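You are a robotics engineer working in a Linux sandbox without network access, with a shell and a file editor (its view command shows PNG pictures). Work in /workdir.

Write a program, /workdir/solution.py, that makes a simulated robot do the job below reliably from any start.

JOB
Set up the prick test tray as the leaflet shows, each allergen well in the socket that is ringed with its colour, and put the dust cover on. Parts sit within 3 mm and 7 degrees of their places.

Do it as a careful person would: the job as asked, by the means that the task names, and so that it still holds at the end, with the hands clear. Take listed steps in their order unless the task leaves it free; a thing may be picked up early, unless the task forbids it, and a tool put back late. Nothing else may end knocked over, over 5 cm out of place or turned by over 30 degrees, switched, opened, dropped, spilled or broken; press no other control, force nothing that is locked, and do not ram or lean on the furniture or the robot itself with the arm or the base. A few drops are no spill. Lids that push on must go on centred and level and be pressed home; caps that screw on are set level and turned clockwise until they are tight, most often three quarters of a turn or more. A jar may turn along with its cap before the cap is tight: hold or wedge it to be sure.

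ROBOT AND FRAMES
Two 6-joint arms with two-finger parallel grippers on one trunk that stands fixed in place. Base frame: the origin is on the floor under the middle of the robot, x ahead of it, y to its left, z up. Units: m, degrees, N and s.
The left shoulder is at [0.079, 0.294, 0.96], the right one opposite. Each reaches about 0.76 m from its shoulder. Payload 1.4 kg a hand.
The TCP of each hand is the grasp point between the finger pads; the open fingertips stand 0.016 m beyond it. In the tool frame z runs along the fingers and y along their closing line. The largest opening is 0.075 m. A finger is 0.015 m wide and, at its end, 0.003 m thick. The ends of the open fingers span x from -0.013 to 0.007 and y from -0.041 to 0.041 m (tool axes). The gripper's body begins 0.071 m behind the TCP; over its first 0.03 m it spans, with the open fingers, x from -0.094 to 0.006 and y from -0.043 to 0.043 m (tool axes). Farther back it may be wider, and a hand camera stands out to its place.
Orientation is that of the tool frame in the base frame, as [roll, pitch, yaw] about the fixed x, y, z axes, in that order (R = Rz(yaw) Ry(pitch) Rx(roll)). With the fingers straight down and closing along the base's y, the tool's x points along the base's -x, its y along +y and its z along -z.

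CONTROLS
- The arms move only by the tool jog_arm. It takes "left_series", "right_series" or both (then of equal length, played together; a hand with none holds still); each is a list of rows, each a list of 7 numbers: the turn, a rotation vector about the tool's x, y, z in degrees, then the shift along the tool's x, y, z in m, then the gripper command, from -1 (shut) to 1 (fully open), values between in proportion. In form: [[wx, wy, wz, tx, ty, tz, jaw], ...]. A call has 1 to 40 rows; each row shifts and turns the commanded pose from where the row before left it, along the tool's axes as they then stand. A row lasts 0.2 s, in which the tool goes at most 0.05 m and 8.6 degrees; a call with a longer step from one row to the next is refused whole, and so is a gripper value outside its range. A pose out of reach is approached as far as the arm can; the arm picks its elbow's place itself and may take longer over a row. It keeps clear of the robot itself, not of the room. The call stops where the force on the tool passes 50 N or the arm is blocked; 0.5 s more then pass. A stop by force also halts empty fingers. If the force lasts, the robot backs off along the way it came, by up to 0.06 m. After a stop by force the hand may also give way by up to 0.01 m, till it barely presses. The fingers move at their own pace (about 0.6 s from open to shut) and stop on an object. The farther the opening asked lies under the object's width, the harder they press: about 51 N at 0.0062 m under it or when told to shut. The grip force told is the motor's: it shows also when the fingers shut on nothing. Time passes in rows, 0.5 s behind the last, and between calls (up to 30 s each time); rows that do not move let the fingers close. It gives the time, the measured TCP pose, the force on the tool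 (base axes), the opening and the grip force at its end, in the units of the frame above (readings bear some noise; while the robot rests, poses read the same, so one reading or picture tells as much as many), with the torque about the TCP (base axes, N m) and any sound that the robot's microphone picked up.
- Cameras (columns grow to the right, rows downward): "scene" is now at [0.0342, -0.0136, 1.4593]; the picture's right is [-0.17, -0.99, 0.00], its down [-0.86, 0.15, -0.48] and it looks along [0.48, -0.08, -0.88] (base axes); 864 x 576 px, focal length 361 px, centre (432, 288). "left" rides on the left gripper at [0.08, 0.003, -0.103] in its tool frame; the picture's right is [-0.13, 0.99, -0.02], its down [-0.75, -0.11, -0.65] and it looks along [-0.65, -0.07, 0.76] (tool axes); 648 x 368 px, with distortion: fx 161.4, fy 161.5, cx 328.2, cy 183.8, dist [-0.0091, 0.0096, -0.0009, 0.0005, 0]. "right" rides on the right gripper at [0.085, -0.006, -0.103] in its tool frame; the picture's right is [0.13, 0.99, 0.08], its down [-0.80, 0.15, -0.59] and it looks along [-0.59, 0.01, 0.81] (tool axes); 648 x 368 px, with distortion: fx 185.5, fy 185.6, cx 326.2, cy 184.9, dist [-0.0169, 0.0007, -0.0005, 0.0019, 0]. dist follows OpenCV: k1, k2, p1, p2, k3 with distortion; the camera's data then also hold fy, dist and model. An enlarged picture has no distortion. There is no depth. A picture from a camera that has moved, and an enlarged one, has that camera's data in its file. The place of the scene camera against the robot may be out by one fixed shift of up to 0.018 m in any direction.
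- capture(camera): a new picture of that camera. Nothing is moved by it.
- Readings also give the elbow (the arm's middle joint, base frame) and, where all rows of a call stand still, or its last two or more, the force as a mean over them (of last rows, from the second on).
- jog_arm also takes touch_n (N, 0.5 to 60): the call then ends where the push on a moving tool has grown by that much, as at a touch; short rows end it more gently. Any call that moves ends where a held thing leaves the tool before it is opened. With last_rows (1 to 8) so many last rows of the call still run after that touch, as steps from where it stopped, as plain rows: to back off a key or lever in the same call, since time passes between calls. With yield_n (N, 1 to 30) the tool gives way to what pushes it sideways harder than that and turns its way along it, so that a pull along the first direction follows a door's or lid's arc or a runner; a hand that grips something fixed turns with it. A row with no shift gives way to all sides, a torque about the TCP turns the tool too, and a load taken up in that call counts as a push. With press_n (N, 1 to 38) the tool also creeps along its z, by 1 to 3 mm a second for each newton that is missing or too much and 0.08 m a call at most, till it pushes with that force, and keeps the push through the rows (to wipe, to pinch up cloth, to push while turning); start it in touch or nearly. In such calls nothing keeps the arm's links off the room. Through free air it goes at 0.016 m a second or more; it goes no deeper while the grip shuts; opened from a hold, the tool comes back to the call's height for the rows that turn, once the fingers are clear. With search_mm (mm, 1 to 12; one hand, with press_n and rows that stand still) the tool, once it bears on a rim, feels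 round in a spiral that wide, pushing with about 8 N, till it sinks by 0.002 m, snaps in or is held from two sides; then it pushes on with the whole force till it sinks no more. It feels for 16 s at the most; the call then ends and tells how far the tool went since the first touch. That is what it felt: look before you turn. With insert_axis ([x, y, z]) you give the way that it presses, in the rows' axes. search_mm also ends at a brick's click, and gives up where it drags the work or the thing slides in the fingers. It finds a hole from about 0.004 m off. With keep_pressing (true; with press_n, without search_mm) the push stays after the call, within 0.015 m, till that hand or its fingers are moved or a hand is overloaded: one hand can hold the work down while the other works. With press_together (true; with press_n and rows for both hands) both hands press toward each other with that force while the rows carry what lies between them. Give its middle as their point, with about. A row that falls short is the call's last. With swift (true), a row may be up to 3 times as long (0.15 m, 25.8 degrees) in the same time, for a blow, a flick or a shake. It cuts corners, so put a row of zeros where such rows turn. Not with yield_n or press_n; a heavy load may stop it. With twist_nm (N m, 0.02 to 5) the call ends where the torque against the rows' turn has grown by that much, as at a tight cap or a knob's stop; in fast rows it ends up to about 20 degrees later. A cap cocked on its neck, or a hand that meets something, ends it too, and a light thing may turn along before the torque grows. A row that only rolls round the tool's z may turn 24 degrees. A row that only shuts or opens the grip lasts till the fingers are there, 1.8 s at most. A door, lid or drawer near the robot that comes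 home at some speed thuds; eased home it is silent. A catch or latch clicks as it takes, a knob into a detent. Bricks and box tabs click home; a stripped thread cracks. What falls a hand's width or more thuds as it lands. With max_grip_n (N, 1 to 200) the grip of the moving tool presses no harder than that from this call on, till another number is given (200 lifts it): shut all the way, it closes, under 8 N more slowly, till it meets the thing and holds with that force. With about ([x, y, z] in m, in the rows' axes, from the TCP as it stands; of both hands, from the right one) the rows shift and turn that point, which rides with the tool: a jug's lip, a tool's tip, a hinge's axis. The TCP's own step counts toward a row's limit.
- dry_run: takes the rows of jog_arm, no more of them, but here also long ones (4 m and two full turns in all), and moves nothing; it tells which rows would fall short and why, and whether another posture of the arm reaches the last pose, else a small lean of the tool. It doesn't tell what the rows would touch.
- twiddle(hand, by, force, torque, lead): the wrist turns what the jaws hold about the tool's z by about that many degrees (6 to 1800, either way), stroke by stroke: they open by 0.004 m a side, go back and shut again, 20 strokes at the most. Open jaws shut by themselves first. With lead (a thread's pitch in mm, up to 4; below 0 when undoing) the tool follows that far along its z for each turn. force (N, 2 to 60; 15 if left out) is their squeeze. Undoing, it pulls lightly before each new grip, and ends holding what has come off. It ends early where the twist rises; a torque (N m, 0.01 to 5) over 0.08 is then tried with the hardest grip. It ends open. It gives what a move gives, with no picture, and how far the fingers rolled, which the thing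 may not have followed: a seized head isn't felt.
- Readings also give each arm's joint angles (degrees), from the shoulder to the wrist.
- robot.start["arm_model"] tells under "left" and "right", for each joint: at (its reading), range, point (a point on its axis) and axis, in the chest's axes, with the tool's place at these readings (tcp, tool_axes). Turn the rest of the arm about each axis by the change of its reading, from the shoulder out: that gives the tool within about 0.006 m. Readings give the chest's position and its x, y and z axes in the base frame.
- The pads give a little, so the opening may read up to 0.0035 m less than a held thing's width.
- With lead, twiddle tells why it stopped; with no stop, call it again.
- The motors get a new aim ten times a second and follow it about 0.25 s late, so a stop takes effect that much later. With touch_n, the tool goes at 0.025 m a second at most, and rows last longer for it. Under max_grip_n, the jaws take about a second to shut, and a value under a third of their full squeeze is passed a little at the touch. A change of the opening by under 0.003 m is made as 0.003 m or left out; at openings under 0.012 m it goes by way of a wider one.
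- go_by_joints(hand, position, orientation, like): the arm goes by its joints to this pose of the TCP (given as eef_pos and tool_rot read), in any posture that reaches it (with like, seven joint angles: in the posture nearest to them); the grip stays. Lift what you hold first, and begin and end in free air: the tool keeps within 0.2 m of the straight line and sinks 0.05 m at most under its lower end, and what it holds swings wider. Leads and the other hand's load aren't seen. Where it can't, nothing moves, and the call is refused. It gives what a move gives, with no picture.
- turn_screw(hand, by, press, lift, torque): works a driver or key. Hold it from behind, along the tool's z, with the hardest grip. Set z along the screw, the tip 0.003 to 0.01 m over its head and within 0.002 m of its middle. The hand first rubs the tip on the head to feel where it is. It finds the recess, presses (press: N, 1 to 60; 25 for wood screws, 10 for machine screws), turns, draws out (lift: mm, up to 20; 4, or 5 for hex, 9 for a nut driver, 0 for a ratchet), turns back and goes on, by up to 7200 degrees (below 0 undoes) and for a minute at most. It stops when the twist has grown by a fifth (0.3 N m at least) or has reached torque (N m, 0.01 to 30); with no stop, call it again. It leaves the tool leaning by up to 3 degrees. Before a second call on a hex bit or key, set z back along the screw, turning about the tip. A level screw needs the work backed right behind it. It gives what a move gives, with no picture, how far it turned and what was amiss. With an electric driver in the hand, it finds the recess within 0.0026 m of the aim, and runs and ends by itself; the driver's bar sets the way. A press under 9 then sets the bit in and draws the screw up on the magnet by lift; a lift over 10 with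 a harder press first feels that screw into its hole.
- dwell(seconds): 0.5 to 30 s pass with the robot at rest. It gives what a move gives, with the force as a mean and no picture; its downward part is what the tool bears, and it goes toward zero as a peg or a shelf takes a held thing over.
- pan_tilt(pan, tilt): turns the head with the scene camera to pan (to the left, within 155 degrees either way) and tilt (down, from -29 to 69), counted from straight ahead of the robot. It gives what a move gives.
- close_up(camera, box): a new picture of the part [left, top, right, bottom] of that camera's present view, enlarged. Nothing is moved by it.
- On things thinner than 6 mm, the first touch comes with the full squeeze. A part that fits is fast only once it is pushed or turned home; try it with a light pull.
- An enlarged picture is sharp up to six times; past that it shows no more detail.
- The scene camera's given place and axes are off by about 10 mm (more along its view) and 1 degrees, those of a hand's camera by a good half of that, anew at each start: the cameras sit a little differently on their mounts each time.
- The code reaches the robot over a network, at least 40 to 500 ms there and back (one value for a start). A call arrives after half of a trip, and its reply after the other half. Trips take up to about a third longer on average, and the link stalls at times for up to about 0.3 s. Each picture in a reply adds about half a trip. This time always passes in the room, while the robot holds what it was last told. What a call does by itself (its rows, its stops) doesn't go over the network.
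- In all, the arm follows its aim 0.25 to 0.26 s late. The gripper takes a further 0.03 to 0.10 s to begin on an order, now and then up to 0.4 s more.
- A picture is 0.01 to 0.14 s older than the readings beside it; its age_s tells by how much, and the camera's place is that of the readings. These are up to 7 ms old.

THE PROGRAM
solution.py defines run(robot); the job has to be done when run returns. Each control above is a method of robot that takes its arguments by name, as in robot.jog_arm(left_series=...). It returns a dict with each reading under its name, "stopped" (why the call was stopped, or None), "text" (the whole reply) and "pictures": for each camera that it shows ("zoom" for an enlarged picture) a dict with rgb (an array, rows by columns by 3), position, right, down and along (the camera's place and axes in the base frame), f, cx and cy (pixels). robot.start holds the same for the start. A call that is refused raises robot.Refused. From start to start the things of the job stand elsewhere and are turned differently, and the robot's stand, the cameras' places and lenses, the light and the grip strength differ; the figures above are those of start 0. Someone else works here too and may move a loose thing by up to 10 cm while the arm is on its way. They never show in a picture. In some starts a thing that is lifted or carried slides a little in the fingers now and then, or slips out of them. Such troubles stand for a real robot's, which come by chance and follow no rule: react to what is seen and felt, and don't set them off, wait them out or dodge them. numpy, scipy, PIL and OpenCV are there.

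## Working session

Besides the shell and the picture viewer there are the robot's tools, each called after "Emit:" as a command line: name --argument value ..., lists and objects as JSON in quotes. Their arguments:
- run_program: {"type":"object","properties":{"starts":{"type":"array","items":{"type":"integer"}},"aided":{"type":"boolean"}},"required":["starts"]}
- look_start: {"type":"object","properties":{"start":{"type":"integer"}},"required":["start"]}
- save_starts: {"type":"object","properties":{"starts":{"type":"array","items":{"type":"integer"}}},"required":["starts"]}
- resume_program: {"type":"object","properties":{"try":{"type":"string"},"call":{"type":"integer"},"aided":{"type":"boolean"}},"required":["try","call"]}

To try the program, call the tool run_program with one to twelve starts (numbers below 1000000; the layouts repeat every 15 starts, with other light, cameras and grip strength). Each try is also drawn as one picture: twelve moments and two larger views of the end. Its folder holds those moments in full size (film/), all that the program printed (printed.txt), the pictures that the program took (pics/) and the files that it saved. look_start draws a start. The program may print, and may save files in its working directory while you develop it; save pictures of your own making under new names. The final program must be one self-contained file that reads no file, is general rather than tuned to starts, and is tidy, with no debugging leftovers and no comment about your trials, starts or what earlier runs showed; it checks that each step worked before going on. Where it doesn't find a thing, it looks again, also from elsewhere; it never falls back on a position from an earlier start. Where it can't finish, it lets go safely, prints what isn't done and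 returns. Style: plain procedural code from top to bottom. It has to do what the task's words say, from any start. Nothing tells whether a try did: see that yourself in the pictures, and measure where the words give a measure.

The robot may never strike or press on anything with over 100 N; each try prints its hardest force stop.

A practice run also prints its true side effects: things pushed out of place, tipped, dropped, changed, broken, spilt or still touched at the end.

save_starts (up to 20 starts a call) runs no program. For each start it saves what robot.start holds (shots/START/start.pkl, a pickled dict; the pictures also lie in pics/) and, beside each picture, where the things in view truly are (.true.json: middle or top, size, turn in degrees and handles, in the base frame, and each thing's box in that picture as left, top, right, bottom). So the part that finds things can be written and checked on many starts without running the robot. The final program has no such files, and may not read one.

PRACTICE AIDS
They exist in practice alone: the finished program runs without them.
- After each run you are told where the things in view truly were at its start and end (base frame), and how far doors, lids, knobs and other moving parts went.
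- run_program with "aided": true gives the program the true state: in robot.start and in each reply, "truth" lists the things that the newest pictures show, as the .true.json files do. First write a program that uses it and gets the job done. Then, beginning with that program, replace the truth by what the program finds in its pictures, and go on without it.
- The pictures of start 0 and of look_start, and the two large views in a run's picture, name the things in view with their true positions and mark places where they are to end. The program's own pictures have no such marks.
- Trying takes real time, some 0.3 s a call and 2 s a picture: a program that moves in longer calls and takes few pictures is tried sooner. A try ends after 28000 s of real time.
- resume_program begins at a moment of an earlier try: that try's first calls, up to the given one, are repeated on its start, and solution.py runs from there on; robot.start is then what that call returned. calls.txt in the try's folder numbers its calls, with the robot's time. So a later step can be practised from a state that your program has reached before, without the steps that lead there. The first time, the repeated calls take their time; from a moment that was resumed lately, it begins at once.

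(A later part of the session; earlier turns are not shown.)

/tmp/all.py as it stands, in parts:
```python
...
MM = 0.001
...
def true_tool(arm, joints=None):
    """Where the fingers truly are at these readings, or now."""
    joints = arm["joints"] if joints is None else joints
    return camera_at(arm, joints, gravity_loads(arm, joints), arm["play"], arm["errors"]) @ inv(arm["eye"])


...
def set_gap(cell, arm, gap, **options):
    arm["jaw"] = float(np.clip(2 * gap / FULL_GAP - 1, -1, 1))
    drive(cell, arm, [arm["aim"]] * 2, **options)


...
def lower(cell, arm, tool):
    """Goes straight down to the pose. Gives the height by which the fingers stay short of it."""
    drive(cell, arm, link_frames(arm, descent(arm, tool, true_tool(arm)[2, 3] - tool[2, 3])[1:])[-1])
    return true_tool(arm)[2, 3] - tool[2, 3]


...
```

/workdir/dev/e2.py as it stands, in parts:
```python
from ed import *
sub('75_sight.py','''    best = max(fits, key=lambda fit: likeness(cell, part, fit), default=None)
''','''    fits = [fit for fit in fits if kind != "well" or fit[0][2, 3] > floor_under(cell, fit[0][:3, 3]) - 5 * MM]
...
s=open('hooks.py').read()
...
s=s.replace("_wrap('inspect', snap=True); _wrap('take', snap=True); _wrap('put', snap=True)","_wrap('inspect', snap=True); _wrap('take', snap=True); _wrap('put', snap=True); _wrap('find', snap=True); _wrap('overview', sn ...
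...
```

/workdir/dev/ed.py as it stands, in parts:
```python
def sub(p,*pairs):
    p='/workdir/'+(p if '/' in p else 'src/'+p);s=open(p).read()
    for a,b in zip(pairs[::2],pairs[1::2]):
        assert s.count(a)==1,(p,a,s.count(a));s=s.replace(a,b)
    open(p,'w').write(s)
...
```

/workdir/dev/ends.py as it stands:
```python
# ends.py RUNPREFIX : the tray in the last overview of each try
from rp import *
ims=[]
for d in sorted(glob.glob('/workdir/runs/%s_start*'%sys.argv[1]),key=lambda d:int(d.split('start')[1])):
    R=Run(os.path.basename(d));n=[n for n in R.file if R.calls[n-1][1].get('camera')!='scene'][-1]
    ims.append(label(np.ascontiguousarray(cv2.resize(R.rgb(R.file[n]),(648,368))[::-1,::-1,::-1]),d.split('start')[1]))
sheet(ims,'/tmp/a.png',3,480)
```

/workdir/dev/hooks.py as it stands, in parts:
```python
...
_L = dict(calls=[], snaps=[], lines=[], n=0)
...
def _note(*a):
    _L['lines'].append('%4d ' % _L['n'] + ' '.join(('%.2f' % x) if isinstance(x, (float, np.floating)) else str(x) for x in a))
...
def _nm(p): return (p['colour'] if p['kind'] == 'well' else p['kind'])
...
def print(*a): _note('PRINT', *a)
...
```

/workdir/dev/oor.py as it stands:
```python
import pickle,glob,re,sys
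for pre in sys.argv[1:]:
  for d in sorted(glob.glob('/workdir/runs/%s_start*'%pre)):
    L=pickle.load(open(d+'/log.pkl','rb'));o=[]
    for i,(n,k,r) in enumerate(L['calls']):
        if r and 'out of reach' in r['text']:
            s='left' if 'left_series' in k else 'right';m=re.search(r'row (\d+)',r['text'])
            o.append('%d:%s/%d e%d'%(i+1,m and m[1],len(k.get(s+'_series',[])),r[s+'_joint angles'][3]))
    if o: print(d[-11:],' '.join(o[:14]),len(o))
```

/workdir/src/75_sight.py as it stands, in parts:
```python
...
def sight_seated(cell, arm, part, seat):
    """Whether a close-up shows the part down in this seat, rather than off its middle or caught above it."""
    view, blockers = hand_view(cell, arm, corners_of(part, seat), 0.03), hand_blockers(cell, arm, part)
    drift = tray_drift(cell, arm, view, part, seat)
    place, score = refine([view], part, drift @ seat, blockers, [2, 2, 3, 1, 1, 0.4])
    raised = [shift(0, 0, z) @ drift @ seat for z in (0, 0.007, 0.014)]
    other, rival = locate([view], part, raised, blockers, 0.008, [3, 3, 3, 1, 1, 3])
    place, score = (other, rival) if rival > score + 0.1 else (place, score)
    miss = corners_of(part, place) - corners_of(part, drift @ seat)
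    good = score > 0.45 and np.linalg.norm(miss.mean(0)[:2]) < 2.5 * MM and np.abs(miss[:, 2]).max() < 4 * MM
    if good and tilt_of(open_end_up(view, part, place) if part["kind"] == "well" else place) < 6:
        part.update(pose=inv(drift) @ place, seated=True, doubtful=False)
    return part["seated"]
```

```bash
cd /workdir/dev; cp -r ../src src_021; python3 st.py 021; python3 oor.py 021; sed -n 3,48p ../src/20_shapes.py
```

```text
021_start18 wells 1212112111 feel [20, 20, 4, 18, 4, 17, 19, 4, 7] plate 1 app 11111 cover 2 [('30', [-0.5, -0.5])] elbow 30 43
021_start22 wells 1111111111 feel [5, 4] plate 1 app 11111 cover 2 [('10', [0.2, 0.2])] elbow 48 57
021_start24 wells 1111111111 feel [4, 8, 13] plate 1 app 11121 cover 02 [('30', []), ('29', [-0.1, -0.0])] elbow 34 44
021_start27 wells 1121111111 feel [20, 7, 20, 4, 7] plate 1 app 11111 cover 2 [('40', [-0.0, 0.0])] elbow 31 52
021_start29 wells 1111111111 feel [20, 4, 13] plate 1 app 11211 cover 4 [('30', [-0.2, -0.2])] elbow 40 51
021_start36 wells 10211111111 feel [20, 4, 7, 18, 6, 5, 6, 10] plate 1 app 11111 cover 1 [('40', [-0.2, -0.3])] elbow 38 47
021_start40 wells 1111111111 feel [19, 5, 11] plate 1 app 11111 cover 1 [('20', [-0.1, -0.1])] elbow 50 61
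021_start45 wells 1111111111 feel [5, 7, 7, 6] plate 1 app 11111 cover 1 [('30', [0.0, -0.0])] elbow 38 48
# ---------------------------------------------------------------- shapes

WELL_COLOURS = dict(red=(110, 44, 40), brown=(74, 56, 41), green=(46, 94, 55), orange=(135, 82, 38),
                    black=(40, 43, 41), white=(148, 148, 142), blue=(41, 62, 105), yellow=(137, 118, 40),
                    pink=(141, 89, 102), purple=(74, 52, 92))
GREY, BLUE, TEAL = (128, 128, 128), (85, 120, 175), (60, 150, 155)
SOCKETS = [(x, y) for x in (20, -20) for y in (72, 36, 0, -36, -72)]
RING_R, PLATE_HOLE_R = 15.8, 10.9
MAT_THICKNESS = 0.008
WELL_PROFILE = [(5.2, 15.0), (5.9, 19.0), (8.0, 19.0), (10.0, 17.0), (10.0, -17.4), (8.3, -19.0), (0.0, -19.0)]
# Blocks of each part: middle x and y, half sizes in x and y, bottom, top, colour.
BLOCKS = dict(
    tray=[(0, 0, 48, 101.9, -8.8, 0, GREY), (0, 0, 53.8, 107.9, -19.5, -8.8, GREY),
          (0, 94, 35.8, 4.8, 0, 7.3, GREY), (0, -94, 35.8, 4.8, 0, 7.3, GREY)],
    plate=[(0, 0, 41.8, 99, -6, 0, BLUE), (0, 96, 15.6, 2.8, 0, 21.7, BLUE), (0, -96, 15.6, 2.8, 0, 21.7, BLUE)],
    applicator=[(0, 0, 26.7, 4.8, 0, 5.8, TEAL), (0, 0, 11.7, 2.4, 5.8, 26.4, TEAL),
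                (20, 0, 2.6, 2.6, -21, 0, TEAL), (-20, 0, 2.6, 2.6, -21, 0, TEAL)],
    cover=[(0, 0, 51.9, 105.9, 0, 65.7, GREY), (0, 0, 5.4, 21.6, 65.7, 84.4, BLUE)],
    rack=[(0, 0, 89.9, 31.8, -26, 0, GREY)],
    spacers=[(0, 0, 42, 75, -18, -6, GREY)],
    mat=[(0, 0, 164, 299.6, -8, 0, GREY)])


def chroma(rgb):
    """Colour without brightness, as two opponent log ratios."""
    v = np.log(np.asarray(rgb, np.float32) + 8)
    return np.stack([v[..., 0] - v[..., 1], (v[..., 0] + v[..., 1]) / 2 - v[..., 2]], -1)


def hue_of(rgb):
    """Direction of the chroma, fading to zero for grey."""
    c = chroma(rgb)
    return c / np.sqrt((c * c).sum(-1, keepdims=True) + 0.06)


def planes_of(corners):
    """A convex solid as rows (normal, offset); points inside it lie below all of them."""
    planes = ConvexHull(corners).equations
    return planes[np.unique(planes.round(5), axis=0, return_index=True)[1]]


def placed(planes, t):
    return planes @ inv(t)


def block_corners(x, y, half_x, half_y, low, high):
```

```bash
cd /workdir/dev; python3 ends.py 021
```

```text
(no output)
```

View /tmp/a.png

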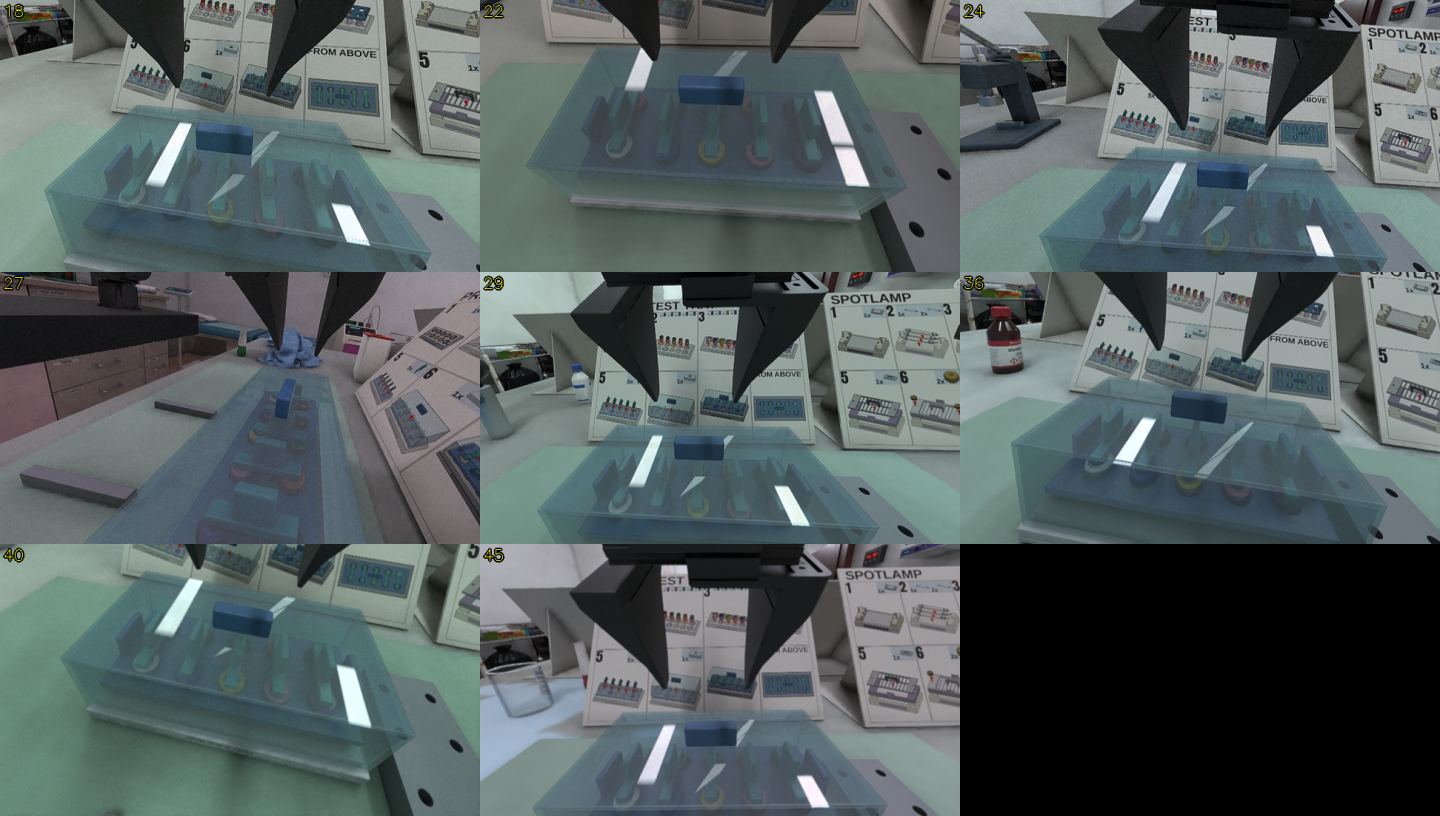

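```bash
cd /workdir/dev; awk '/== applicator/{f=1} /== cover/{f=0} f' ../runs/021_start36/log.txt | grep -v "resting\|grip" | sed 's/dhold \[[^]]*\]//; s/  */ /g' | cut -c1-130 | sed -n '1,16p;33,50p'
```

```text
 388 == applicator right -4/31>86/30 w22 c0.3 1.32 t=953
 391 approach x1 [-1.3 -0.7 2.9 0. -0.1 0.1] F [ 2. -1.1 0.6]
 393 approach x1 [-0. 0.3 -0.1 -0. 0.1 -0. ] F [-0.1 0.8 0.1]
 395 lift [-0.5 -1. 40.3 -0.2 0.4 -0. ] gap 21.40
 397 approach x1 [-0.1 1.3 2.2 0.5 0.1 0.2] F [ 0.9 -0.4 0. ]
 398 hold appl=0.70 tray=0.86 drift [-1.6 -0. -0.9 0. ]
 400 approach x2 [-0.5 0.1 1.3 -0.1 0. 0. ] F [-0.2 -0.5 -0.3]
 401 hold appl=0.72 tray=0.85 drift [-1.9 0.3 -1. 0.1] miss [-0.2 0.6 24.4 -0.6 -0.2 -0. ]
 402 lower [-0.8 -0.1 -1.5 -0.7 -0.4 -0.2] F [0.1 0. 0.3]
 403 lower [-0.4 0.8 2.2 -0.3 -0.3 -0.1] F [0.9 0.8 1.9]
 404 hold appl=0.75 tray=0.80 drift [-1.1 -0.6 -1.1 0. ] miss [-1. 1.5 0.1 -1.6 -0.2 -0.1]
 406 lift [-1. -1.2 36.5 -0.1 0.3 -0. ] gap 38.40
 407 tray=0.81 drift [ 0. -0.4 0.5 -0.1]
 407 seated tray=0.81 appl=0.71 [1.7 0.8 0.1 2. 0.2 0.6]
 407 == applicator left -4/31>-93/30 w22 c0.3 0.13 t=1000
 412 approach x1 [-2.6 -2.7 3.9 -0.2 -0.3 0.2] F [0.5 1. 0.9]
 437 approach x1 [-1.1 0.6 0.1 0.1 0.1 0. ] F [-0.1 0.8 -0.1]
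 439 lift [ 0.4 3.2 35.8 0.7 0.7 0. ] gap 21.70
 441 approach x1 [-1.5 -0.2 6.5 -0.2 -0.2 0.1] F [-1.3 -0.2 0.4]
 442 hold appl=0.67 tray=0.79 drift [-0.2 0.2 0. 0.1]
 444 approach x2 [ 0.7 -0.7 0.6 -0.1 0.1 -0. ] F [-0.3 -0.2 0.4]
 445 hold appl=0.67 tray=0.76 drift [-0.2 -0.3 0. 0.1] miss [ 0.6 -0.3 24.3 0.4 -0.1 0.3]
 446 lower [-1.1 0.9 -3.7 -0.2 0.2 -0. ] F [ 1.1 0.1 -0.5]
 447 lower [ 0.4 -0.1 2. -0.3 -0.3 -0.1] F [-0.4 -0.3 0.7]
 448 hold appl=0.66 tray=0.74 drift [-0.4 -0.6 -0.1 -0. ] miss [ 0.6 0.2 0.1 -0.6 -0.5 -0.2]
 450 lift [-3.2 2.2 33.9 0.4 0.9 -0.1] gap 38.70
 451 tray=0.76 drift [-0.4 0.3 -1.7 0.1]
 451 seated tray=0.76 appl=0.77 [ 1.2 0.1 -0.1 0.4 0. -1.3]
 451 == applicator right -3/31>86/30 w22 c0.3 0.10 t=1102
 456 approach x1 [ 0.9 -1.1 4.7 -0.1 -0.6 0.3] F [ 0.2 0.5 -0.7]
 459 approach x2 [ 0.2 1.3 -0.6 -0. 0.1 0. ] F [-0.2 0. 1.2]
 461 lift [ 2.5 -0. 42.4 0.1 -0. -0.1] gap 21.50
 463 approach x1 [ 0.8 -0.1 7.6 0.5 -0.2 -0.2] F [-1.5 -1.1 0.9]
 464 hold appl=0.80 tray=0.80 drift [-1.3 -0.3 -1.4 -0. ]
```

```bash
cd /workdir/dev; ls ../runs/021_start36; cat > ap.py <<'E'
import re,glob,sys,numpy as np
A=[]
for pre in sys.argv[1:]:
  for d in sorted(glob.glob('/workdir/runs/%s_start*'%pre)):
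    on=False;o=[]
    for l in open(d+'/log.txt'):
        if ' == ' in l: on='applicator' in l;head=l.split()[3:5]
        if not on: continue
        v=lambda s:np.array(re.findall(r'-?\d+\.\d*',s),float)
        if 'miss' in l: miss=v(l.split('miss')[1])
        if 'lower' in l: F=v(l.split('F')[1])
        if 'seated' in l.lower(): s=v(l[l.rfind('['):]);A.append((*miss[:2],*s[:2],*F,head[0]=='left'));o.append('%s%s %.1f>%.1f'%(head[0][0],head[1].split('>')[1].split('/')[0],miss[0],s[0]))
    if '021' in pre: print(d[-7:],' | '.join(o))
A=np.array(A);print(len(A),A.mean(0).round(2),A.std(0).round(2));print(np.corrcoef(A.T)[2:4].round(2));print(np.sort(np.hypot(A[:,2],A[:,3]))[-12:].round(1))
E
python3 ap.py 018 019 021
```

```text
calls.txt
film
film.png
log.pkl
log.txt
pics
printed.txt
solution.py
start18 l-95 -0.1>0.9 | l-95 0.3>0.0 | r84 1.3>0.8 | r84 -0.1>-0.1 | r84 0.3>-0.7
start22 r80 0.0>-0.2 | r80 -0.6>-0.6 | r80 -0.6>-0.8 | r80 0.4>0.1 | r80 -0.3>-0.5
start24 r1 0.8>0.5 | r91 0.1>0.8 | r91 -0.4>-0.5 | r91 -1.5>-0.7 | r91 1.4>-0.9
start27 l-92 0.7>1.3 | l-92 1.4>1.1 | l-92 0.6>0.6 | r87 0.4>-1.5 | r87 -0.1>-0.1
start29 r101 0.4>0.3 | r101 0.4>0.8 | r101 -0.8>-0.6 | r101 1.0>0.9 | r11 -0.5>0.5
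start36 r86 -1.0>1.7 | l-93 1.0>1.0 | l-93 0.6>1.2 | r86 0.0>-1.8 | r86 1.9>0.8
start40 r96 -1.3>-1.0 | r96 -0.3>-0.2 | r96 0.0>-1.5 | r96 0.8>0.7 | r96 1.2>1.1
start45 r97 -0.7>-0.5 | r97 0.9>1.1 | r97 -1.2>-1.1 | r97 -0.8>-0.7 | r7 -1.0>0.2
115 [ 0.1   0.6  -0.05  0.17 -0.09 -0.11  1.4   0.22] [0.8  0.77 0.92 0.62 1.09 0.79 1.09 0.41]
[[ 0.54  0.01  1.    0.34  0.02  0.02 -0.11  0.28]
 [ 0.3   0.33  0.34  1.    0.04  0.04 -0.1   0.46]]
[1.7 1.7 1.7 1.8 1.8 1.9 2.  2.  2.1 2.1 2.2 2.2]
```

```bash
cd /workdir/dev; python3 - <<'E'
from ed import *
sub('75_sight.py',"< 2.5 * MM and np.abs","< 2.2 * MM and np.abs")
E
cat > fault.py <<'E'

# ======== practice only: the fingers are opened on the way, to try the recovery from drops
_L['limit'] = 1100
_FA = dict(plan=dict(PLAN), rng=None, count=0, now=None)
_drive, _lift, _take = drive, lift, take
def take(cell, part, move):
    if _FA['rng'] is None: _FA['rng'] = np.random.default_rng(int(cell['lenses']['scene']['rgb'].sum()))
    k, rng = part['kind'], _FA['rng']; left = sum(p['kind'] == k and not p['seated'] for p in cell['parts'])
    _FA['now'] = None
    if not part.get('fell') and rng.random() < _FA['plan'].get(k, 0) / left:
        _FA['now'] = rng.choice(WHEN); _FA['plan'][k] -= 1; part['fell'] = True
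    return _take(cell, part, move)
def drive(cell, arm, aims, *a, **k):
    if arm['held'] and _FA['now'] is not None:
        _FA['now'] -= 1
        if _FA['now'] < 0:
            _FA['now'] = None; n = int(_FA['rng'].integers(len(aims) // 3, len(aims))) + 1
            _drive(cell, arm, list(aims)[:n], *a, **k)
            part, arm['held'] = arm['held'], None
            _note('FAULT', _nm(part), (true_tool(arm) @ arm['hold'])[:3, 3] * 1000)
            set_gap(cell, arm, arm['width'] + 0.008); arm['jaw'] = -1.0; _drive(cell, arm, [arm['aim']] * 2)
            arm['held'] = part; aims = [arm['aim']]
    return _drive(cell, arm, aims, *a, **k)
E
printf "\nPLAN = dict(applicator=2, cover=1); WHEN = [0, 1, 1, 1, 2]\n" > plan.py; sh build.sh dev/plan.py dev/fault.py; sed -n '/^def floor_under/,$p' ../src/50_survey.py
```

```text
1857 solution.py
def floor_under(cell, point):
    """The height of the bench at this place, or of the mat or the large part that lies there."""
    tops = [cell["mat"]["pose"][2, 3] - MAT_THICKNESS]
    for part in [cell["mat"]] + [p for p in known_parts(cell) if p["kind"] in ("tray", "rack", "plate", "cover")]:
        local, corner = apply(inv(part["pose"]), point), part["corners"][0].max(0)
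        if (np.abs(local[:2]) < corner[:2]).all():
            tops.append(apply(part["pose"], np.r_[local[:2], corner[2]])[2])
    return max(tops)


def at_height(view, place, height):
    """The pose moved along its line of sight to this height."""
    return pose(place[:3, :3], on_level(view, project(view, place[:3, 3]), height))


def at_rest(cell, view, part, place):
    rise = RESTS[part["kind"]][int(tilt_of(place) > 45)][1] * part["mm"]
    return at_height(view, place, floor_under(cell, place[:3, 3]) + rise)


def scan(cell, view, part, area, blockers):
    """The likeliest distinct places of the part in an area of the picture from above, a few poses for each."""
    search, eye = SEARCH[part["kind"]], view["eye"][:3, 3]
    tile, level = search["tile"] * MM, cell["mat"]["pose"][2, 3] + search["level"] * MM
    turns = [spin(yaw) @ tilt for tilt, _, span in RESTS[part["kind"]] for yaw in range(0, span, search["yaw"])]
    xs, ys = (np.linspace(low, high, 2 * int((high - low) / tile) + 3)[1::2] for low, high in area.T)
    guesses = [shift(x, y, level) @ t for x in xs for y in ys for t in turns]
    groups = []
    for place in slide(view, part, guesses, [], 0.55 * tile, search["grain"] * MM, 3)[:40 * search["count"]]:
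        near = [group for group in groups if np.linalg.norm((group[0] - place)[:2, 3]) < 17 * MM]
        if near:
            near[0].append(place)
        elif len(groups) < search["count"]:
            if not hidden(eye, at_rest(cell, view, part, place)[None, :3, 3] + 12 * MM * UP, blockers, 0)[0]:
                groups.append([place])
    return [group[:3] for group in groups]


def well_colour(view, part, place, blockers):
    """The colour of a well's wall beside its label, and how evenly the wall shows it."""
    wall = np.vstack([spokes(16) * 9.5 + UP * z for z in (-14, -10, 9, 12, 15, 17.5)]) * part["mm"]
    eye = apply(inv(place), view["eye"][:3, 3])
    facing = (unit(wall * (1, 1, 0)) @ unit(eye * (1, 1, 0)) > 0.5) | (wall[:, 2] > 17 * part["mm"]) & (eye[2] > 0)
    pts = apply(place, wall[facing])
    pts = pts[~hidden(view["eye"][:3, 3], pts, blockers, 0)]
    if len(pts) < 6:
        return np.array(GREY, float), 0.0
    seen = sample(view["rgb"], project(view, pts))
    colour = np.median(seen, axis=0)
    return colour, float((colour_distance(seen, colour) < 0.22).mean())


def candidates(cell, view, kind, area):
    """Where in the area an unknown thing of this shape rests: the pose, score and colour of each find."""
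    part, search, blockers, found = make_part(kind, cell["scale"], None), SEARCH[kind], scene_blockers(cell), []
    for group in scan(cell, view, part, area, blockers):
        if kind == "well":
            group += [pose(pos=group[0][:3, 3])] + [place @ END_OVER_END for place in group if tilt_of(place) > 45]
        fits = [judged(view, part, at_rest(cell, view, part, place), blockers, search["slack"],
                       2.5 * search["grain"] * MM) for place in group]
        found.append(max(fits, key=lambda fit: fit[1]))
    return [fit for fit in found if not is_another(cell, view, part, fit[0])]


def is_another(cell, view, part, place):
    """Whether the view shows another known part of this kind at that place."""
    others = [p["pose"] for p in known_parts(cell, part) if p["kind"] == part["kind"]]
    return any(np.linalg.norm((at_height(view, place, t[2, 3]) - t)[:3, 3]) < 7 * MM for t in others)


def judged(view, part, place, blockers, slack, reach=2.5 * MM):
    place, score = refine([view], part, place, blockers, slack, reach=reach)
    colour, even = well_colour(view, part, place, blockers) if part["kind"] == "well" else (None, 1)
    return place, score * (0.5 + even / 2), colour


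def likeness(cell, part, fit):
    """How well a find passes for this very part. The more light falls on a well, the more it looks like its ring."""
    _, score, colour = fit
    if colour is None:
        return score
    shades = np.linspace(WELL_COLOURS[part["colour"]], cell["tray"]["colour"][part["colour"]], 5)
    return score + 0.1 - colour_distance(colour, shades).min()


def known_parts(cell, *without):
    return [p for p in [cell["tray"], cell["rack"], *cell["obstacles"], *cell["parts"]]
            if p["pose"] is not None and all(p is not other for other in without)]


def area_round(pts, border):
    return np.array([pts[:, :2].min(0) - border, pts[:, :2].max(0) + border])


def mosaic(cell, camera, eye, balance, area, tile):
    """Close-ups of the area, joined into one picture from above."""
    height, counts = cell["mat"]["pose"][2, 3], np.ceil((area[1] - area[0]) / tile).astype(int)
    half = (area[1] - area[0]) / counts / 2
    tiles = [block_corners(*area[0] + half * (2 * np.array(k) + 1), *half, height, height + 0.04)
             for k in np.ndindex(*counts)]
    views = [make_view(enlarged(cell, camera, eye, corners), eye, balance) for corners in tiles]
    return from_above(views, area + [(-0.01, -0.02), (0.04, 0.02)], height, 0.6 * MM)


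def assembly(cell):
    """The tray and what sits in it, as one shape."""
    tray = cell["tray"]
    edges, solids = [tray["edges"]], list(tray["solids"])
    for part in [p for p in cell["parts"] if p["seated"] and p["kind"] != "cover"]:
        local, rows = inv(tray["pose"]) @ part["pose"], part["edges"].copy()
        rows[:, :12] = (rows[:, :12].reshape(-1, 3) @ local[:3, :3].T).reshape(-1, 12)
        rows[:, :3] += local[:3, 3]
        edges.append(rows)
        solids += [placed(planes, local) for planes in part["solids"]]
    return dict(tray, edges=np.vstack(edges), solids=solids)


def move_of(view, shape, least):
    """How a large thing has been pushed over the mat, by a view from above; not at all if too little of it shows."""
    guesses = [shape["pose"] @ spin(yaw) for yaw in range(-30, 31, 2)]
    place, score = locate([view], shape, guesses, [], 0.1, [0.01, 0.01, 3, 5, 5, 0.01], grain=1.5 * MM)
    return place @ inv(shape["pose"]) if score > least else np.eye(4)


def overview(cell, border):
    """Parks the arms, pictures the mat with a border round it and notes where the tray and the rack stand now.

    Gives the view and its area."""
    for arm in cell["arms"].values():
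        park(cell, arm)
    area = area_round(corners_of(cell["mat"]), border)
    area[0, 0] = max(area[0, 0], WORK_AREA[0, 0])
    view = cell["last_view"] = mosaic(cell, "scene", cell["eye"], cell["balance"], area, (0.32, 0.31))
    cell.setdefault("first_view", view)
    cell["rack"]["pose"] = move_of(view, cell["rack"], 0.4) @ cell["rack"]["pose"]
    move = move_of(view, assembly(cell), 0.3)
    for part in [cell["tray"]] + [p for p in cell["parts"] if p["seated"]]:
        part.update(pose=move @ part["pose"], doubtful=False)
    return view, area


def leaflet_foot(view, mat):
    """How far behind the mat's middle the leaflet rises from the bench: the first long edge beyond the mat."""
    back, left = np.meshgrid(np.arange(178, 225, 0.5), np.arange(-150, 180, 5), indexing="ij")
    bench = np.dstack([back * mat["mm"], left * mat["mm"], np.full_like(back, -MAT_THICKNESS)])
    light = np.log(sample(view["rgb"], project(view, apply(mat["pose"], bench))).sum(2) + 1)
    steps = np.abs(np.median(light[2:] - light[:-2], axis=1))
    return back[1 + np.argmax(np.r_[steps, 1] > 0.025), 0]


def scene_blockers(cell, *without):
    """What can hide a part from the scene camera: the other parts, the robot's stand and the leaflet."""
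    leaflet = apply(cell["mat"]["pose"], block_corners(cell["leaflet"] + 208, -215, 200, 485, -10, 55) * cell["mat"]["mm"])
    return solids_of(known_parts(cell, *without), opaque=True) + [planes_of(block_corners(*STAND)), planes_of(leaflet)]


def novelty(cell, part, place):
    """How much of the part at this pose lies where the scene looks different now than it did at first."""
    pts, views = apply(place, 0.8 * surface_points(part)), (cell["first_view"], cell["last_view"])
    then, now = (sample(view["rgb"], project(view, pts)) for view in views)
    covered = np.all([inside(view, project(view, pts)) for view in views], axis=0)
    return (covered & (np.abs(np.log((now + 15) / (then + 15))).max(1) > 0.12)).mean()


def promise(cell, part, fit):
    """How likely a find is the missing part: it should look like it, and have come there since the job began."""
    return likeness(cell, part, fit) + 0.4 * novelty(cell, part, fit[0])


def survey(cell, fresh=()):
    """Checks the loose and the freshly seated parts' places from above, and searches for those that are missing."""
    view, area = overview(cell, 0.08)
    mat = cell["mat"]
    place, score = locate([view], mat, [mat["pose"]], scene_blockers(cell), 0.008, [0.01, 0.01, 1, 5, 5, 0.01])
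    mat["pose"] = place if score > 0.5 else mat["pose"]
    cell["leaflet"] = leaflet_foot(view, mat)
    for part in [p for p in cell["parts"] if p["pose"] is not None]:
        fit = judged(view, part, part["pose"], scene_blockers(cell, part), SEARCH[part["kind"]]["slack"])
        if likeness(cell, part, fit) < 0.35 and (not part["seated"] or any(part is p for p in fresh)):
            part.update(pose=part["pose"] if part["seated"] else None, seated=False, doubtful=True)
    for kind in ("plate", "cover", "applicator", "well"):
        wanted = [p for p in cell["parts"] if p["kind"] == kind and p["pose"] is None]
        if wanted:
            finds = candidates(cell, view, kind, area)
            worth = np.array([[promise(cell, part, find) for find in finds] for part in wanted])
            for i, k in zip(*linear_sum_assignment(-worth)):
                if worth[i, k] > 0.3:
                    wanted[i]["pose"] = finds[k][0]
                    wanted[i]["doubtful"] |= bool(tilt_of(finds[k][0]) > 20 or worth[i, k] < 0.5)
```

Emit:
run_program --starts '[2,7,8,12,13,14]' --aided true

```text
start 2: the program ran to its end; ended at 1438 s after 633 calls; force stops 0; side effects: none; picture: runs/022_start2/film.png
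truly, at the start (base frame, m): allergen well middle [0.26, 0.299, 0.765], turned 144.0 degrees; allergen well middle [0.368, 0.259, 0.773], turned -112.0 degrees; allergen well middle [0.49, 0.202, 0.773], turned 15.0 degrees; allergen well middle [0.564, 0.076, 0.773], turned 172.0 degrees; allergen well middle [0.425, 0.262, 0.773], turned 37.0 degrees; allergen well middle [0.543, 0.175, 0.773], turned 13.0 degrees; allergen well middle [0.269, -0.073, 0.773], turned -18.0 degrees; allergen well middle [0.533, 0.258, 0.773], turned 173.0 degrees; allergen well middle [0.3, 0.287, 0.773], turned -138.0 degrees; allergen well middle [0.343, 0.138, 0.773], turned 25.0 degrees; guide plate middle [0.352, 0.01, 0.78], turned 91.0 degrees; twin applicator middle [0.347, -0.145, 0.782], turned 177.0 degrees; twin applicator middle [0.382, -0.147, 0.782], turned 177.0 degrees; twin applicator middle [0.418, -0.149, 0.782], turned 177.0 degrees; twin applicator middle [0.453, -0.15, 0.782], turned -1.0 degrees; twin applicator middle [0.489, -0.152, 0.782], turned 177.0 degrees
truly, at the end (base frame, m): allergen well middle [0.508, 0.072, 0.779], turned -132.0 degrees; allergen well middle [0.506, 0.036, 0.779], turned 142.0 degrees; allergen well middle [0.502, -0.035, 0.779], turned 172.0 degrees; allergen well middle [0.501, -0.071, 0.779], turned -42.0 degrees; allergen well middle [0.468, 0.073, 0.779], turned -48.0 degrees; allergen well middle [0.466, 0.038, 0.779], turned -29.0 degrees; allergen well middle [0.465, 0.003, 0.779], turned 127.0 degrees; allergen well middle [0.463, -0.033, 0.779], turned 77.0 degrees; allergen well middle [0.461, -0.069, 0.779], turned -1.0 degrees; guide plate middle [0.485, 0.002, 0.798], turned 87.0 degrees; twin applicator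 middle [0.487, 0.038, 0.8], turned 87.0 degrees; twin applicator middle [0.488, 0.074, 0.8], turned 87.0 degrees; twin applicator middle [0.523, -0.127, 0.767], turned 158.0 degrees; twin applicator middle [0.483, -0.035, 0.8], turned 87.0 degrees; twin applicator middle [0.485, 0.001, 0.8], turned -94.0 degrees; dust cover middle [0.474, -0.243, 0.797], turned 175.0 degrees
['applicator: it slipped out of the fingers', 'applicator: it does not lie as it was seen', 'applicator: it does not lie as it was seen', 'applicator: it does not lie as it was seen', 'applicator: it does not lie as it was seen', 'applicator: it does not lie as it was seen', 'applicator: it does not lie as it was seen', 'applicator: it does not lie as it was seen'] calls 633 real 1737 cpu 250 MB 284

start 7: the program ran to its end; ended at 1125 s after 543 calls; force stops 0; side effects: none; picture: runs/022_start7/film.png
truly, at the start (base frame, m): allergen well middle [0.221, 0.031, 0.773], turned -24.0 degrees; allergen well middle [0.312, 0.105, 0.773], turned 58.0 degrees; allergen well middle [0.506, 0.116, 0.773], turned -90.0 degrees; allergen well middle [0.305, 0.256, 0.766], turned -101.0 degrees; allergen well middle [0.426, 0.06, 0.773], turned 51.0 degrees; allergen well middle [0.28, 0.22, 0.773], turned 147.0 degrees; allergen well middle [0.476, 0.13, 0.773], turned -29.0 degrees; allergen well middle [0.428, 0.109, 0.773], turned 63.0 degrees; allergen well middle [0.549, 0.208, 0.766], turned 156.0 degrees; allergen well middle [0.316, 0.167, 0.773], turned 151.0 degrees; guide plate middle [0.277, -0.042, 0.78], turned 81.0 degrees; twin applicator middle [0.266, -0.188, 0.782], turned 171.0 degrees; twin applicator middle [0.299, -0.193, 0.782], turned 171.0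 degrees; twin applicator middle [0.332, -0.199, 0.782], turned 171.0 degrees; twin applicator middle [0.366, -0.204, 0.782], turned 171.0 degrees; twin applicator middle [0.399, -0.209, 0.782], turned 171.0 degrees
truly, at the end (base frame, m): allergen well middle [0.441, -0.001, 0.779], turned -72.0 degrees; allergen well middle [0.435, -0.034, 0.779], turned 82.0 degrees; allergen well middle [0.43, -0.067, 0.779], turned -150.0 degrees; allergen well middle [0.425, -0.101, 0.779], turned 103.0 degrees; allergen well middle [0.419, -0.134, 0.779], turned 26.0 degrees; allergen well middle [0.404, 0.006, 0.779], turned 101.0 degrees; allergen well middle [0.398, -0.028, 0.779], turned -17.0 degrees; allergen well middle [0.393, -0.061, 0.779], turned 89.0 degrees; allergen well middle [0.388, -0.094, 0.779], turned 74.0 degrees; allergen well middle [0.382, -0.128, 0.779], turned 140.0 degrees; guide plate middle [0.411, -0.064, 0.797], turned 81.0 degrees; twin applicator middle [0.422, 0.002, 0.799], turned -99.0 degrees; twin applicator middle [0.416, -0.031, 0.799], turned -100.0 degrees; twin applicator middle [0.412, -0.064, 0.799], turned -97.0 degrees; twin applicator middle [0.4, -0.131, 0.799], turned -100.0 degrees; twin applicator middle [0.406, -0.098, 0.799], turned -102.0 degrees
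['applicator: it slipped out of the fingers', 'applicator: it does not lie as it was seen', 'applicator: it does not lie as it was seen', 'applicator: it does not lie as it was seen', 'applicator: it slipped out of the fingers', 'cover: it slipped out of the fingers', 'The tray is set up and covered.'] calls 543 real 1311 cpu 133 MB 280

start 8: the program ran to its end; ended at 1136 s after 538 calls; force stops 0; side effects: none; picture: runs/022_start8/film.png
truly, at the start (base frame, m): allergen well middle [0.265, 0.182, 0.751], turned 51.0 degrees; allergen well middle [0.472, 0.443, 0.759], turned 24.0 degrees; allergen well middle [0.254, 0.417, 0.759], turned 105.0 degrees; allergen well middle [0.481, 0.337, 0.759], turned 54.0 degrees; allergen well middle [0.284, 0.112, 0.751], turned -86.0 degrees; allergen well middle [0.408, 0.343, 0.759], turned 105.0 degrees; allergen well middle [0.355, 0.358, 0.759], turned -39.0 degrees; allergen well middle [0.256, 0.308, 0.759], turned 0.0 degrees; allergen well middle [0.449, 0.385, 0.759], turned 59.0 degrees; allergen well middle [0.27, 0.267, 0.759], turned 19.0 degrees; guide plate middle [0.36, 0.181, 0.766], turned -77.0 degrees; twin applicator middle [0.417, 0.025, 0.768], turned -165.0 degrees; twin applicator middle [0.452, 0.034, 0.768], turned -165.0 degrees; twin applicator middle [0.486, 0.043, 0.768], turned -165.0 degrees; twin applicator middle [0.52, 0.053, 0.768], turned -165.0 degrees; twin applicator middle [0.555, 0.062, 0.768], turned -165.0 degrees
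truly, at the end (base frame, m): allergen well middle [0.505, 0.28, 0.765], turned -154.0 degrees; allergen well middle [0.515, 0.245, 0.765], turned -47.0 degrees; allergen well middle [0.524, 0.211, 0.765], turned -36.0 degrees; allergen well middle [0.533, 0.177, 0.765], turned 52.0 degrees; allergen well middle [0.543, 0.143, 0.765], turned -23.0 degrees; allergen well middle [0.467, 0.27, 0.765], turned -164.0 degrees; allergen well middle [0.477, 0.235, 0.765], turned -59.0 degrees; allergen well middle [0.486, 0.201, 0.765], turned -175.0 degrees; allergen well middle [0.496, 0.167, 0.765], turned 28.0 degrees; allergen well middle [0.505, 0.132, 0.765], turned -51.0 degrees; guide plate middle [0.505, 0.205, 0.783], turned -74.0 degrees; twin applicator middle [0.515, 0.172, 0.786], turned 106.0 degrees; twin applicator middle [0.486, 0.276, 0.786], turned 105.0 degrees; twin applicator middle [0.496, 0.242, 0.786], turned 106.0 degrees; twin applicator middle [0.505, 0.205, 0.786], turned 107.0 degrees; twin applicator middle [0.519, 0.141, 0.787], turned 104.0 degrees
['brown well: it slipped out of the fingers', 'applicator: it slipped out of the fingers', 'applicator: it slipped out of the fingers', 'applicator: the tray is not where it was', 'Not seated: applicator', 'Not done: applicators, dust cover'] calls 538 real 1653 cpu 145 MB 292

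start 12: the program ran to its end; ended at 2328 s after 1023 calls; force stops 0; side effects: none; picture: runs/022_start12/film.png
truly, at the start (base frame, m): allergen well middle [0.536, 0.26, 0.774], turned 28.0 degrees; allergen well middle [0.342, 0.241, 0.774], turned 136.0 degrees; allergen well middle [0.53, 0.209, 0.774], turned -12.0 degrees; allergen well middle [0.281, 0.33, 0.766], turned 50.0 degrees; allergen well middle [0.271, 0.022, 0.766], turned -59.0 degrees; allergen well middle [0.602, 0.196, 0.774], turned 111.0 degrees; allergen well middle [0.578, 0.092, 0.774], turned -70.0 degrees; allergen well middle [0.312, 0.303, 0.774], turned -123.0 degrees; allergen well middle [0.584, 0.276, 0.774], turned -50.0 degrees; allergen well middle [0.285, -0.05, 0.774], turned -165.0 degrees; guide plate middle [0.357, 0.052, 0.781], turned 93.0 degrees; twin applicator middle [0.37, -0.089, 0.783], turned -2.0 degrees; twin applicator middle [0.404, -0.091, 0.783], turned 178.0 degrees; twin applicator middle [0.438, -0.092, 0.783], turned 178.0 degrees; twin applicator middle [0.473, -0.094, 0.783], turned 178.0 degrees; twin applicator middle [0.507, -0.095, 0.783], turned 178.0 degrees
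truly, at the end (base frame, m): allergen well middle [0.524, 0.122, 0.78], turned -92.0 degrees; allergen well middle [0.522, 0.087, 0.78], turned -18.0 degrees; allergen well middle [0.521, 0.053, 0.78], turned -84.0 degrees; allergen well middle [0.52, 0.019, 0.78], turned -130.0 degrees; allergen well middle [0.519, -0.016, 0.78], turned -56.0 degrees; allergen well middle [0.486, 0.123, 0.78], turned 54.0 degrees; allergen well middle [0.484, 0.089, 0.78], turned -21.0 degrees; allergen well middle [0.483, 0.054, 0.78], turned 107.0 degrees; allergen well middle [0.482, 0.02, 0.78], turned -5.0 degrees; allergen well middle [0.481, -0.014, 0.78], turned 148.0 degrees; guide plate middle [0.503, 0.054, 0.798], turned 88.0 degrees; twin applicator middle [0.5, 0.019, 0.8], turned -91.0 degrees; twin applicator middle [0.501, -0.015, 0.8], turned -93.0 degrees; twin applicator middle [0.502, 0.09, 0.8], turned 87.0 degrees; twin applicator middle [0.503, 0.054, 0.8], turned 90.0 degrees; twin applicator middle [0.504, 0.124, 0.8], turned -92.0 degrees
['applicator: it slipped out of the fingers', 'applicator: it does not lie as it was seen', 'applicator: it does not lie as it was seen', 'applicator: the fingers did not close on it', 'applicator: it slipped out of the fingers', 'applicator: it slid in the fingers', 'applicator: the fingers did not close on it', 'applicator: the fingers did not close on it'] calls 1023 real 2866 cpu 447 MB 351

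start 13: the program ran to its end; ended at 1087 s after 513 calls; force stops 0; side effects: none; picture: runs/022_start13/film.png
truly, at the start (base frame, m): allergen well middle [0.382, 0.147, 0.76], turned 19.0 degrees; allergen well middle [0.265, -0.222, 0.76], turned 80.0 degrees; allergen well middle [0.335, 0.088, 0.76], turned -130.0 degrees; allergen well middle [0.218, -0.076, 0.76], turned -179.0 degrees; allergen well middle [0.301, 0.169, 0.76], turned 103.0 degrees; allergen well middle [0.425, 0.212, 0.753], turned -132.0 degrees; allergen well middle [0.415, 0.12, 0.76], turned 108.0 degrees; allergen well middle [0.417, 0.07, 0.76], turned 117.0 degrees; allergen well middle [0.467, -0.231, 0.76], turned -6.0 degrees; allergen well middle [0.514, 0.078, 0.76], turned 45.0 degrees; guide plate middle [0.301, -0.076, 0.767], turned 80.0 degrees; twin applicator middle [0.302, -0.239, 0.77], turned -179.0 degrees; twin applicator middle [0.337, -0.238, 0.77], turned -179.0 degrees; twin applicator middle [0.371, -0.237, 0.77], turned -179.0 degrees; twin applicator middle [0.406, -0.236, 0.77], turned -179.0 degrees; twin applicator middle [0.44, -0.236, 0.77], turned -179.0 degrees
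truly, at the end (base frame, m): allergen well middle [0.443, -0.019, 0.766], turned -76.0 degrees; allergen well middle [0.443, -0.053, 0.766], turned 44.0 degrees; allergen well middle [0.445, -0.087, 0.766], turned -82.0 degrees; allergen well middle [0.445, -0.122, 0.766], turned 38.0 degrees; allergen well middle [0.446, -0.156, 0.766], turned 74.0 degrees; allergen well middle [0.404, -0.02, 0.766], turned 157.0 degrees; allergen well middle [0.405, -0.054, 0.766], turned 71.0 degrees; allergen well middle [0.406, -0.088, 0.766], turned 163.0 degrees; allergen well middle [0.407, -0.123, 0.766], turned 49.0 degrees; allergen well middle [0.408, -0.157, 0.766], turned 67.0 degrees; guide plate middle [0.426, -0.088, 0.784], turned 92.0 degrees; twin applicator middle [0.428, -0.157, 0.787], turned -88.0 degrees; twin applicator middle [0.494, -0.179, 0.759], turned 37.0 degrees; twin applicator middle [0.425, -0.054, 0.787], turned -88.0 degrees; twin applicator middle [0.423, -0.021, 0.787], turned -88.0 degrees; twin applicator middle [0.424, -0.087, 0.787], turned -90.0 degrees
['applicator: it slipped out of the fingers', 'applicator: the fingers did not close on it', 'applicator: it does not lie as it was seen', 'applicator: the fingers did not close on it', 'applicator: it does not lie as it was seen', 'applicator: it does not lie as it was seen', 'applicator: it does not lie as it was seen', 'applicator: it does not lie as it was seen'] calls 513 real 1380 cpu 154 MB 272

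start 14: the program ran to its end; ended at 1090 s after 511 calls; force stops 0; side effects: none; picture: runs/022_start14/film.png
truly, at the start (base frame, m): allergen well middle [0.547, 0.131, 0.774], turned -11.0 degrees; allergen well middle [0.397, 0.29, 0.774], turned -179.0 degrees; allergen well middle [0.416, 0.233, 0.774], turned 168.0 degrees; allergen well middle [0.291, -0.107, 0.774], turned 20.0 degrees; allergen well middle [0.315, 0.261, 0.774], turned 129.0 degrees; allergen well middle [0.475, 0.192, 0.774], turned 71.0 degrees; allergen well middle [0.239, 0.172, 0.774], turned -81.0 degrees; allergen well middle [0.258, 0.25, 0.774], turned 10.0 degrees; allergen well middle [0.495, 0.259, 0.774], turned 69.0 degrees; allergen well middle [0.438, 0.264, 0.774], turned -19.0 degrees; guide plate middle [0.351, 0.024, 0.781], turned 96.0 degrees; twin applicator middle [0.383, -0.14, 0.783], turned -169.0 degrees; twin applicator middle [0.418, -0.133, 0.783], turned -169.0 degrees; twin applicator middle [0.453, -0.126, 0.783], turned -169.0 degrees; twin applicator middle [0.489, -0.119, 0.783], turned -169.0 degrees; twin applicator middle [0.524, -0.112, 0.783], turned -169.0 degrees
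truly, at the end (base frame, m): allergen well middle [0.489, 0.112, 0.78], turned -107.0 degrees; allergen well middle [0.495, 0.076, 0.78], turned 97.0 degrees; allergen well middle [0.503, 0.041, 0.78], turned 47.0 degrees; allergen well middle [0.51, 0.005, 0.78], turned 79.0 degrees; allergen well middle [0.517, -0.03, 0.78], turned -26.0 degrees; allergen well middle [0.449, 0.104, 0.78], turned 34.0 degrees; allergen well middle [0.456, 0.068, 0.78], turned -131.0 degrees; allergen well middle [0.464, 0.033, 0.78], turned -12.0 degrees; allergen well middle [0.47, -0.002, 0.78], turned 81.0 degrees; allergen well middle [0.477, -0.038, 0.78], turned -80.0 degrees; guide plate middle [0.483, 0.038, 0.799], turned 101.0 degrees; twin applicator middle [0.474, 0.072, 0.801], turned 101.0 degrees; twin applicator middle [0.468, 0.108, 0.801], turned 102.0 degrees; twin applicator middle [0.484, 0.037, 0.801], turned -79.0 degrees; twin applicator middle [0.57, -0.104, 0.76], turned 138.0 degrees; twin applicator middle [0.559, -0.111, 0.773], turned -49.0 degrees
['applicator: it slipped out of the fingers', 'applicator: it does not lie as it was seen', 'applicator: it does not lie as it was seen', 'applicator: it does not lie as it was seen', 'applicator: it does not lie as it was seen', 'applicator: it does not lie as it was seen', 'applicator: it slipped out of the fingers', 'applicator: the fingers did not close on it'] calls 511 real 1340 cpu 168 MB 283
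```

```bash
cd /workdir/dev; cat > fl.sh <<'E'
# fl.sh RUN from to : brief log
awk -v a=$2 -v b=$3 '$1>=a && $1<=b' /workdir/runs/$1/log.txt | grep -v "approach\|lift\|set_aim\|follow\|drift\|lower" | sed 's/  */ /g; s/applicator/app/g; s/\[ /[/g' | cut -c1-${4:-150}
E
for s in 2 13; do n=$(grep -m1 FAULT ../runs/022_start$s/log.txt | awk '{print $1}'); echo $s; sh fl.sh 022_start$s $n 2000 | head -17; done
```

```text
2
 343 FAULT app [450.9 -90.5 863. ]
 346 PRINT app: it slipped out of the fingers
 351 INSPECT appl=0.64 [11.4 -1.5 -7.1 28.3 -19.6 -117.5] right [462.9 -91.1 805.3] t27 TRUE [454. -151. 782.] t0
 351 == app left -92/18>-92/20 w23 c0.1 0.12 t=720
 357 resting appl=0.37 [19.3 10.5 -3.6 0.2 2.9 14.4]
 357 PRINT app: it does not lie as it was seen
 362 INSPECT appl=0.45 None left [462.9 -91.1 805.3] t27 TRUE [454. -151. 782.] t0
 370 candidates app 11 5.52
 373 INSPECT appl=0.56 [2.9 -25.3 0.6 -40. 5.2 175. ] left [447.5 49.2 791.3] t25 TRUE [488. 74. 800.] t0
 373 == app left -3/46>-92/20 w23 c0.1 0.12 t=782
 377 resting appl=0.32 None
 377 PRINT app: it does not lie as it was seen
 382 INSPECT appl=0.42 None left [447.5 49.2 791.3] t25 TRUE [488. 74. 800.] t0
 390 candidates app 10 5.03
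 393 INSPECT appl=0.60 [-4.3 -20.5 -1. -10.8 57.9 -33.2] left [430.1 -15.4 794.1] t44 TRUE [488. 74. 800.] t0
 393 == app left -96/57>-2/20 w5 c4.1 0.12 t=831
 397 resting appl=0.28 None
13
 363 FAULT app [433.4 -119.5 851.3]
 366 PRINT app: it slipped out of the fingers
 371 INSPECT appl=0.46 [-13.5 23.9 21.4 33.2 34.9 7.6] right [420.5 -95.3 821.4] t48 TRUE [425. -87. 787.] t0
 371 == app right -1/-7>1/30 w5 c4.3 0.10 t=730
 375 resting appl=0.49 [-5.3 2.7 -8. -2.9 2.7 1.3]
 377 grip 0.00 F [-0.3 0.7 0.1]
 378 PRINT app: the fingers did not close on it
 383 INSPECT appl=0.59 [14.4 10.1 3.1 -29. -12.6 -98.9] right [434.8 -85.2 824.5] t25 TRUE [425. -87. 787.] t0
 383 == app right 4/35>91/10 w22 c0.0 0.10 t=762
 387 resting appl=0.35 None
 387 PRINT app: it does not lie as it was seen
 392 INSPECT appl=0.64 [-4.2 -0.1 -36.1 32.7 6. -81.9] right [430.7 -85.3 788.4] t24 TRUE [425. -87. 787.] t0
 392 == app right 94/0>91/0 w22 c0.1 0.10 t=786
 396 resting appl=0.37 [1.7 -0.8 3.7 -0.7 -1.3 -1.9]
 398 grip 0.00 F [-1.6 0.2 4.2]
 399 PRINT app: the fingers did not close on it
 404 INSPECT appl=0.50 [-37. 22.2 3.5 -46.3 25.3 79.6] right [393.7 -63.1 791.9] t25 TRUE [425. -54. 787.] t0
```

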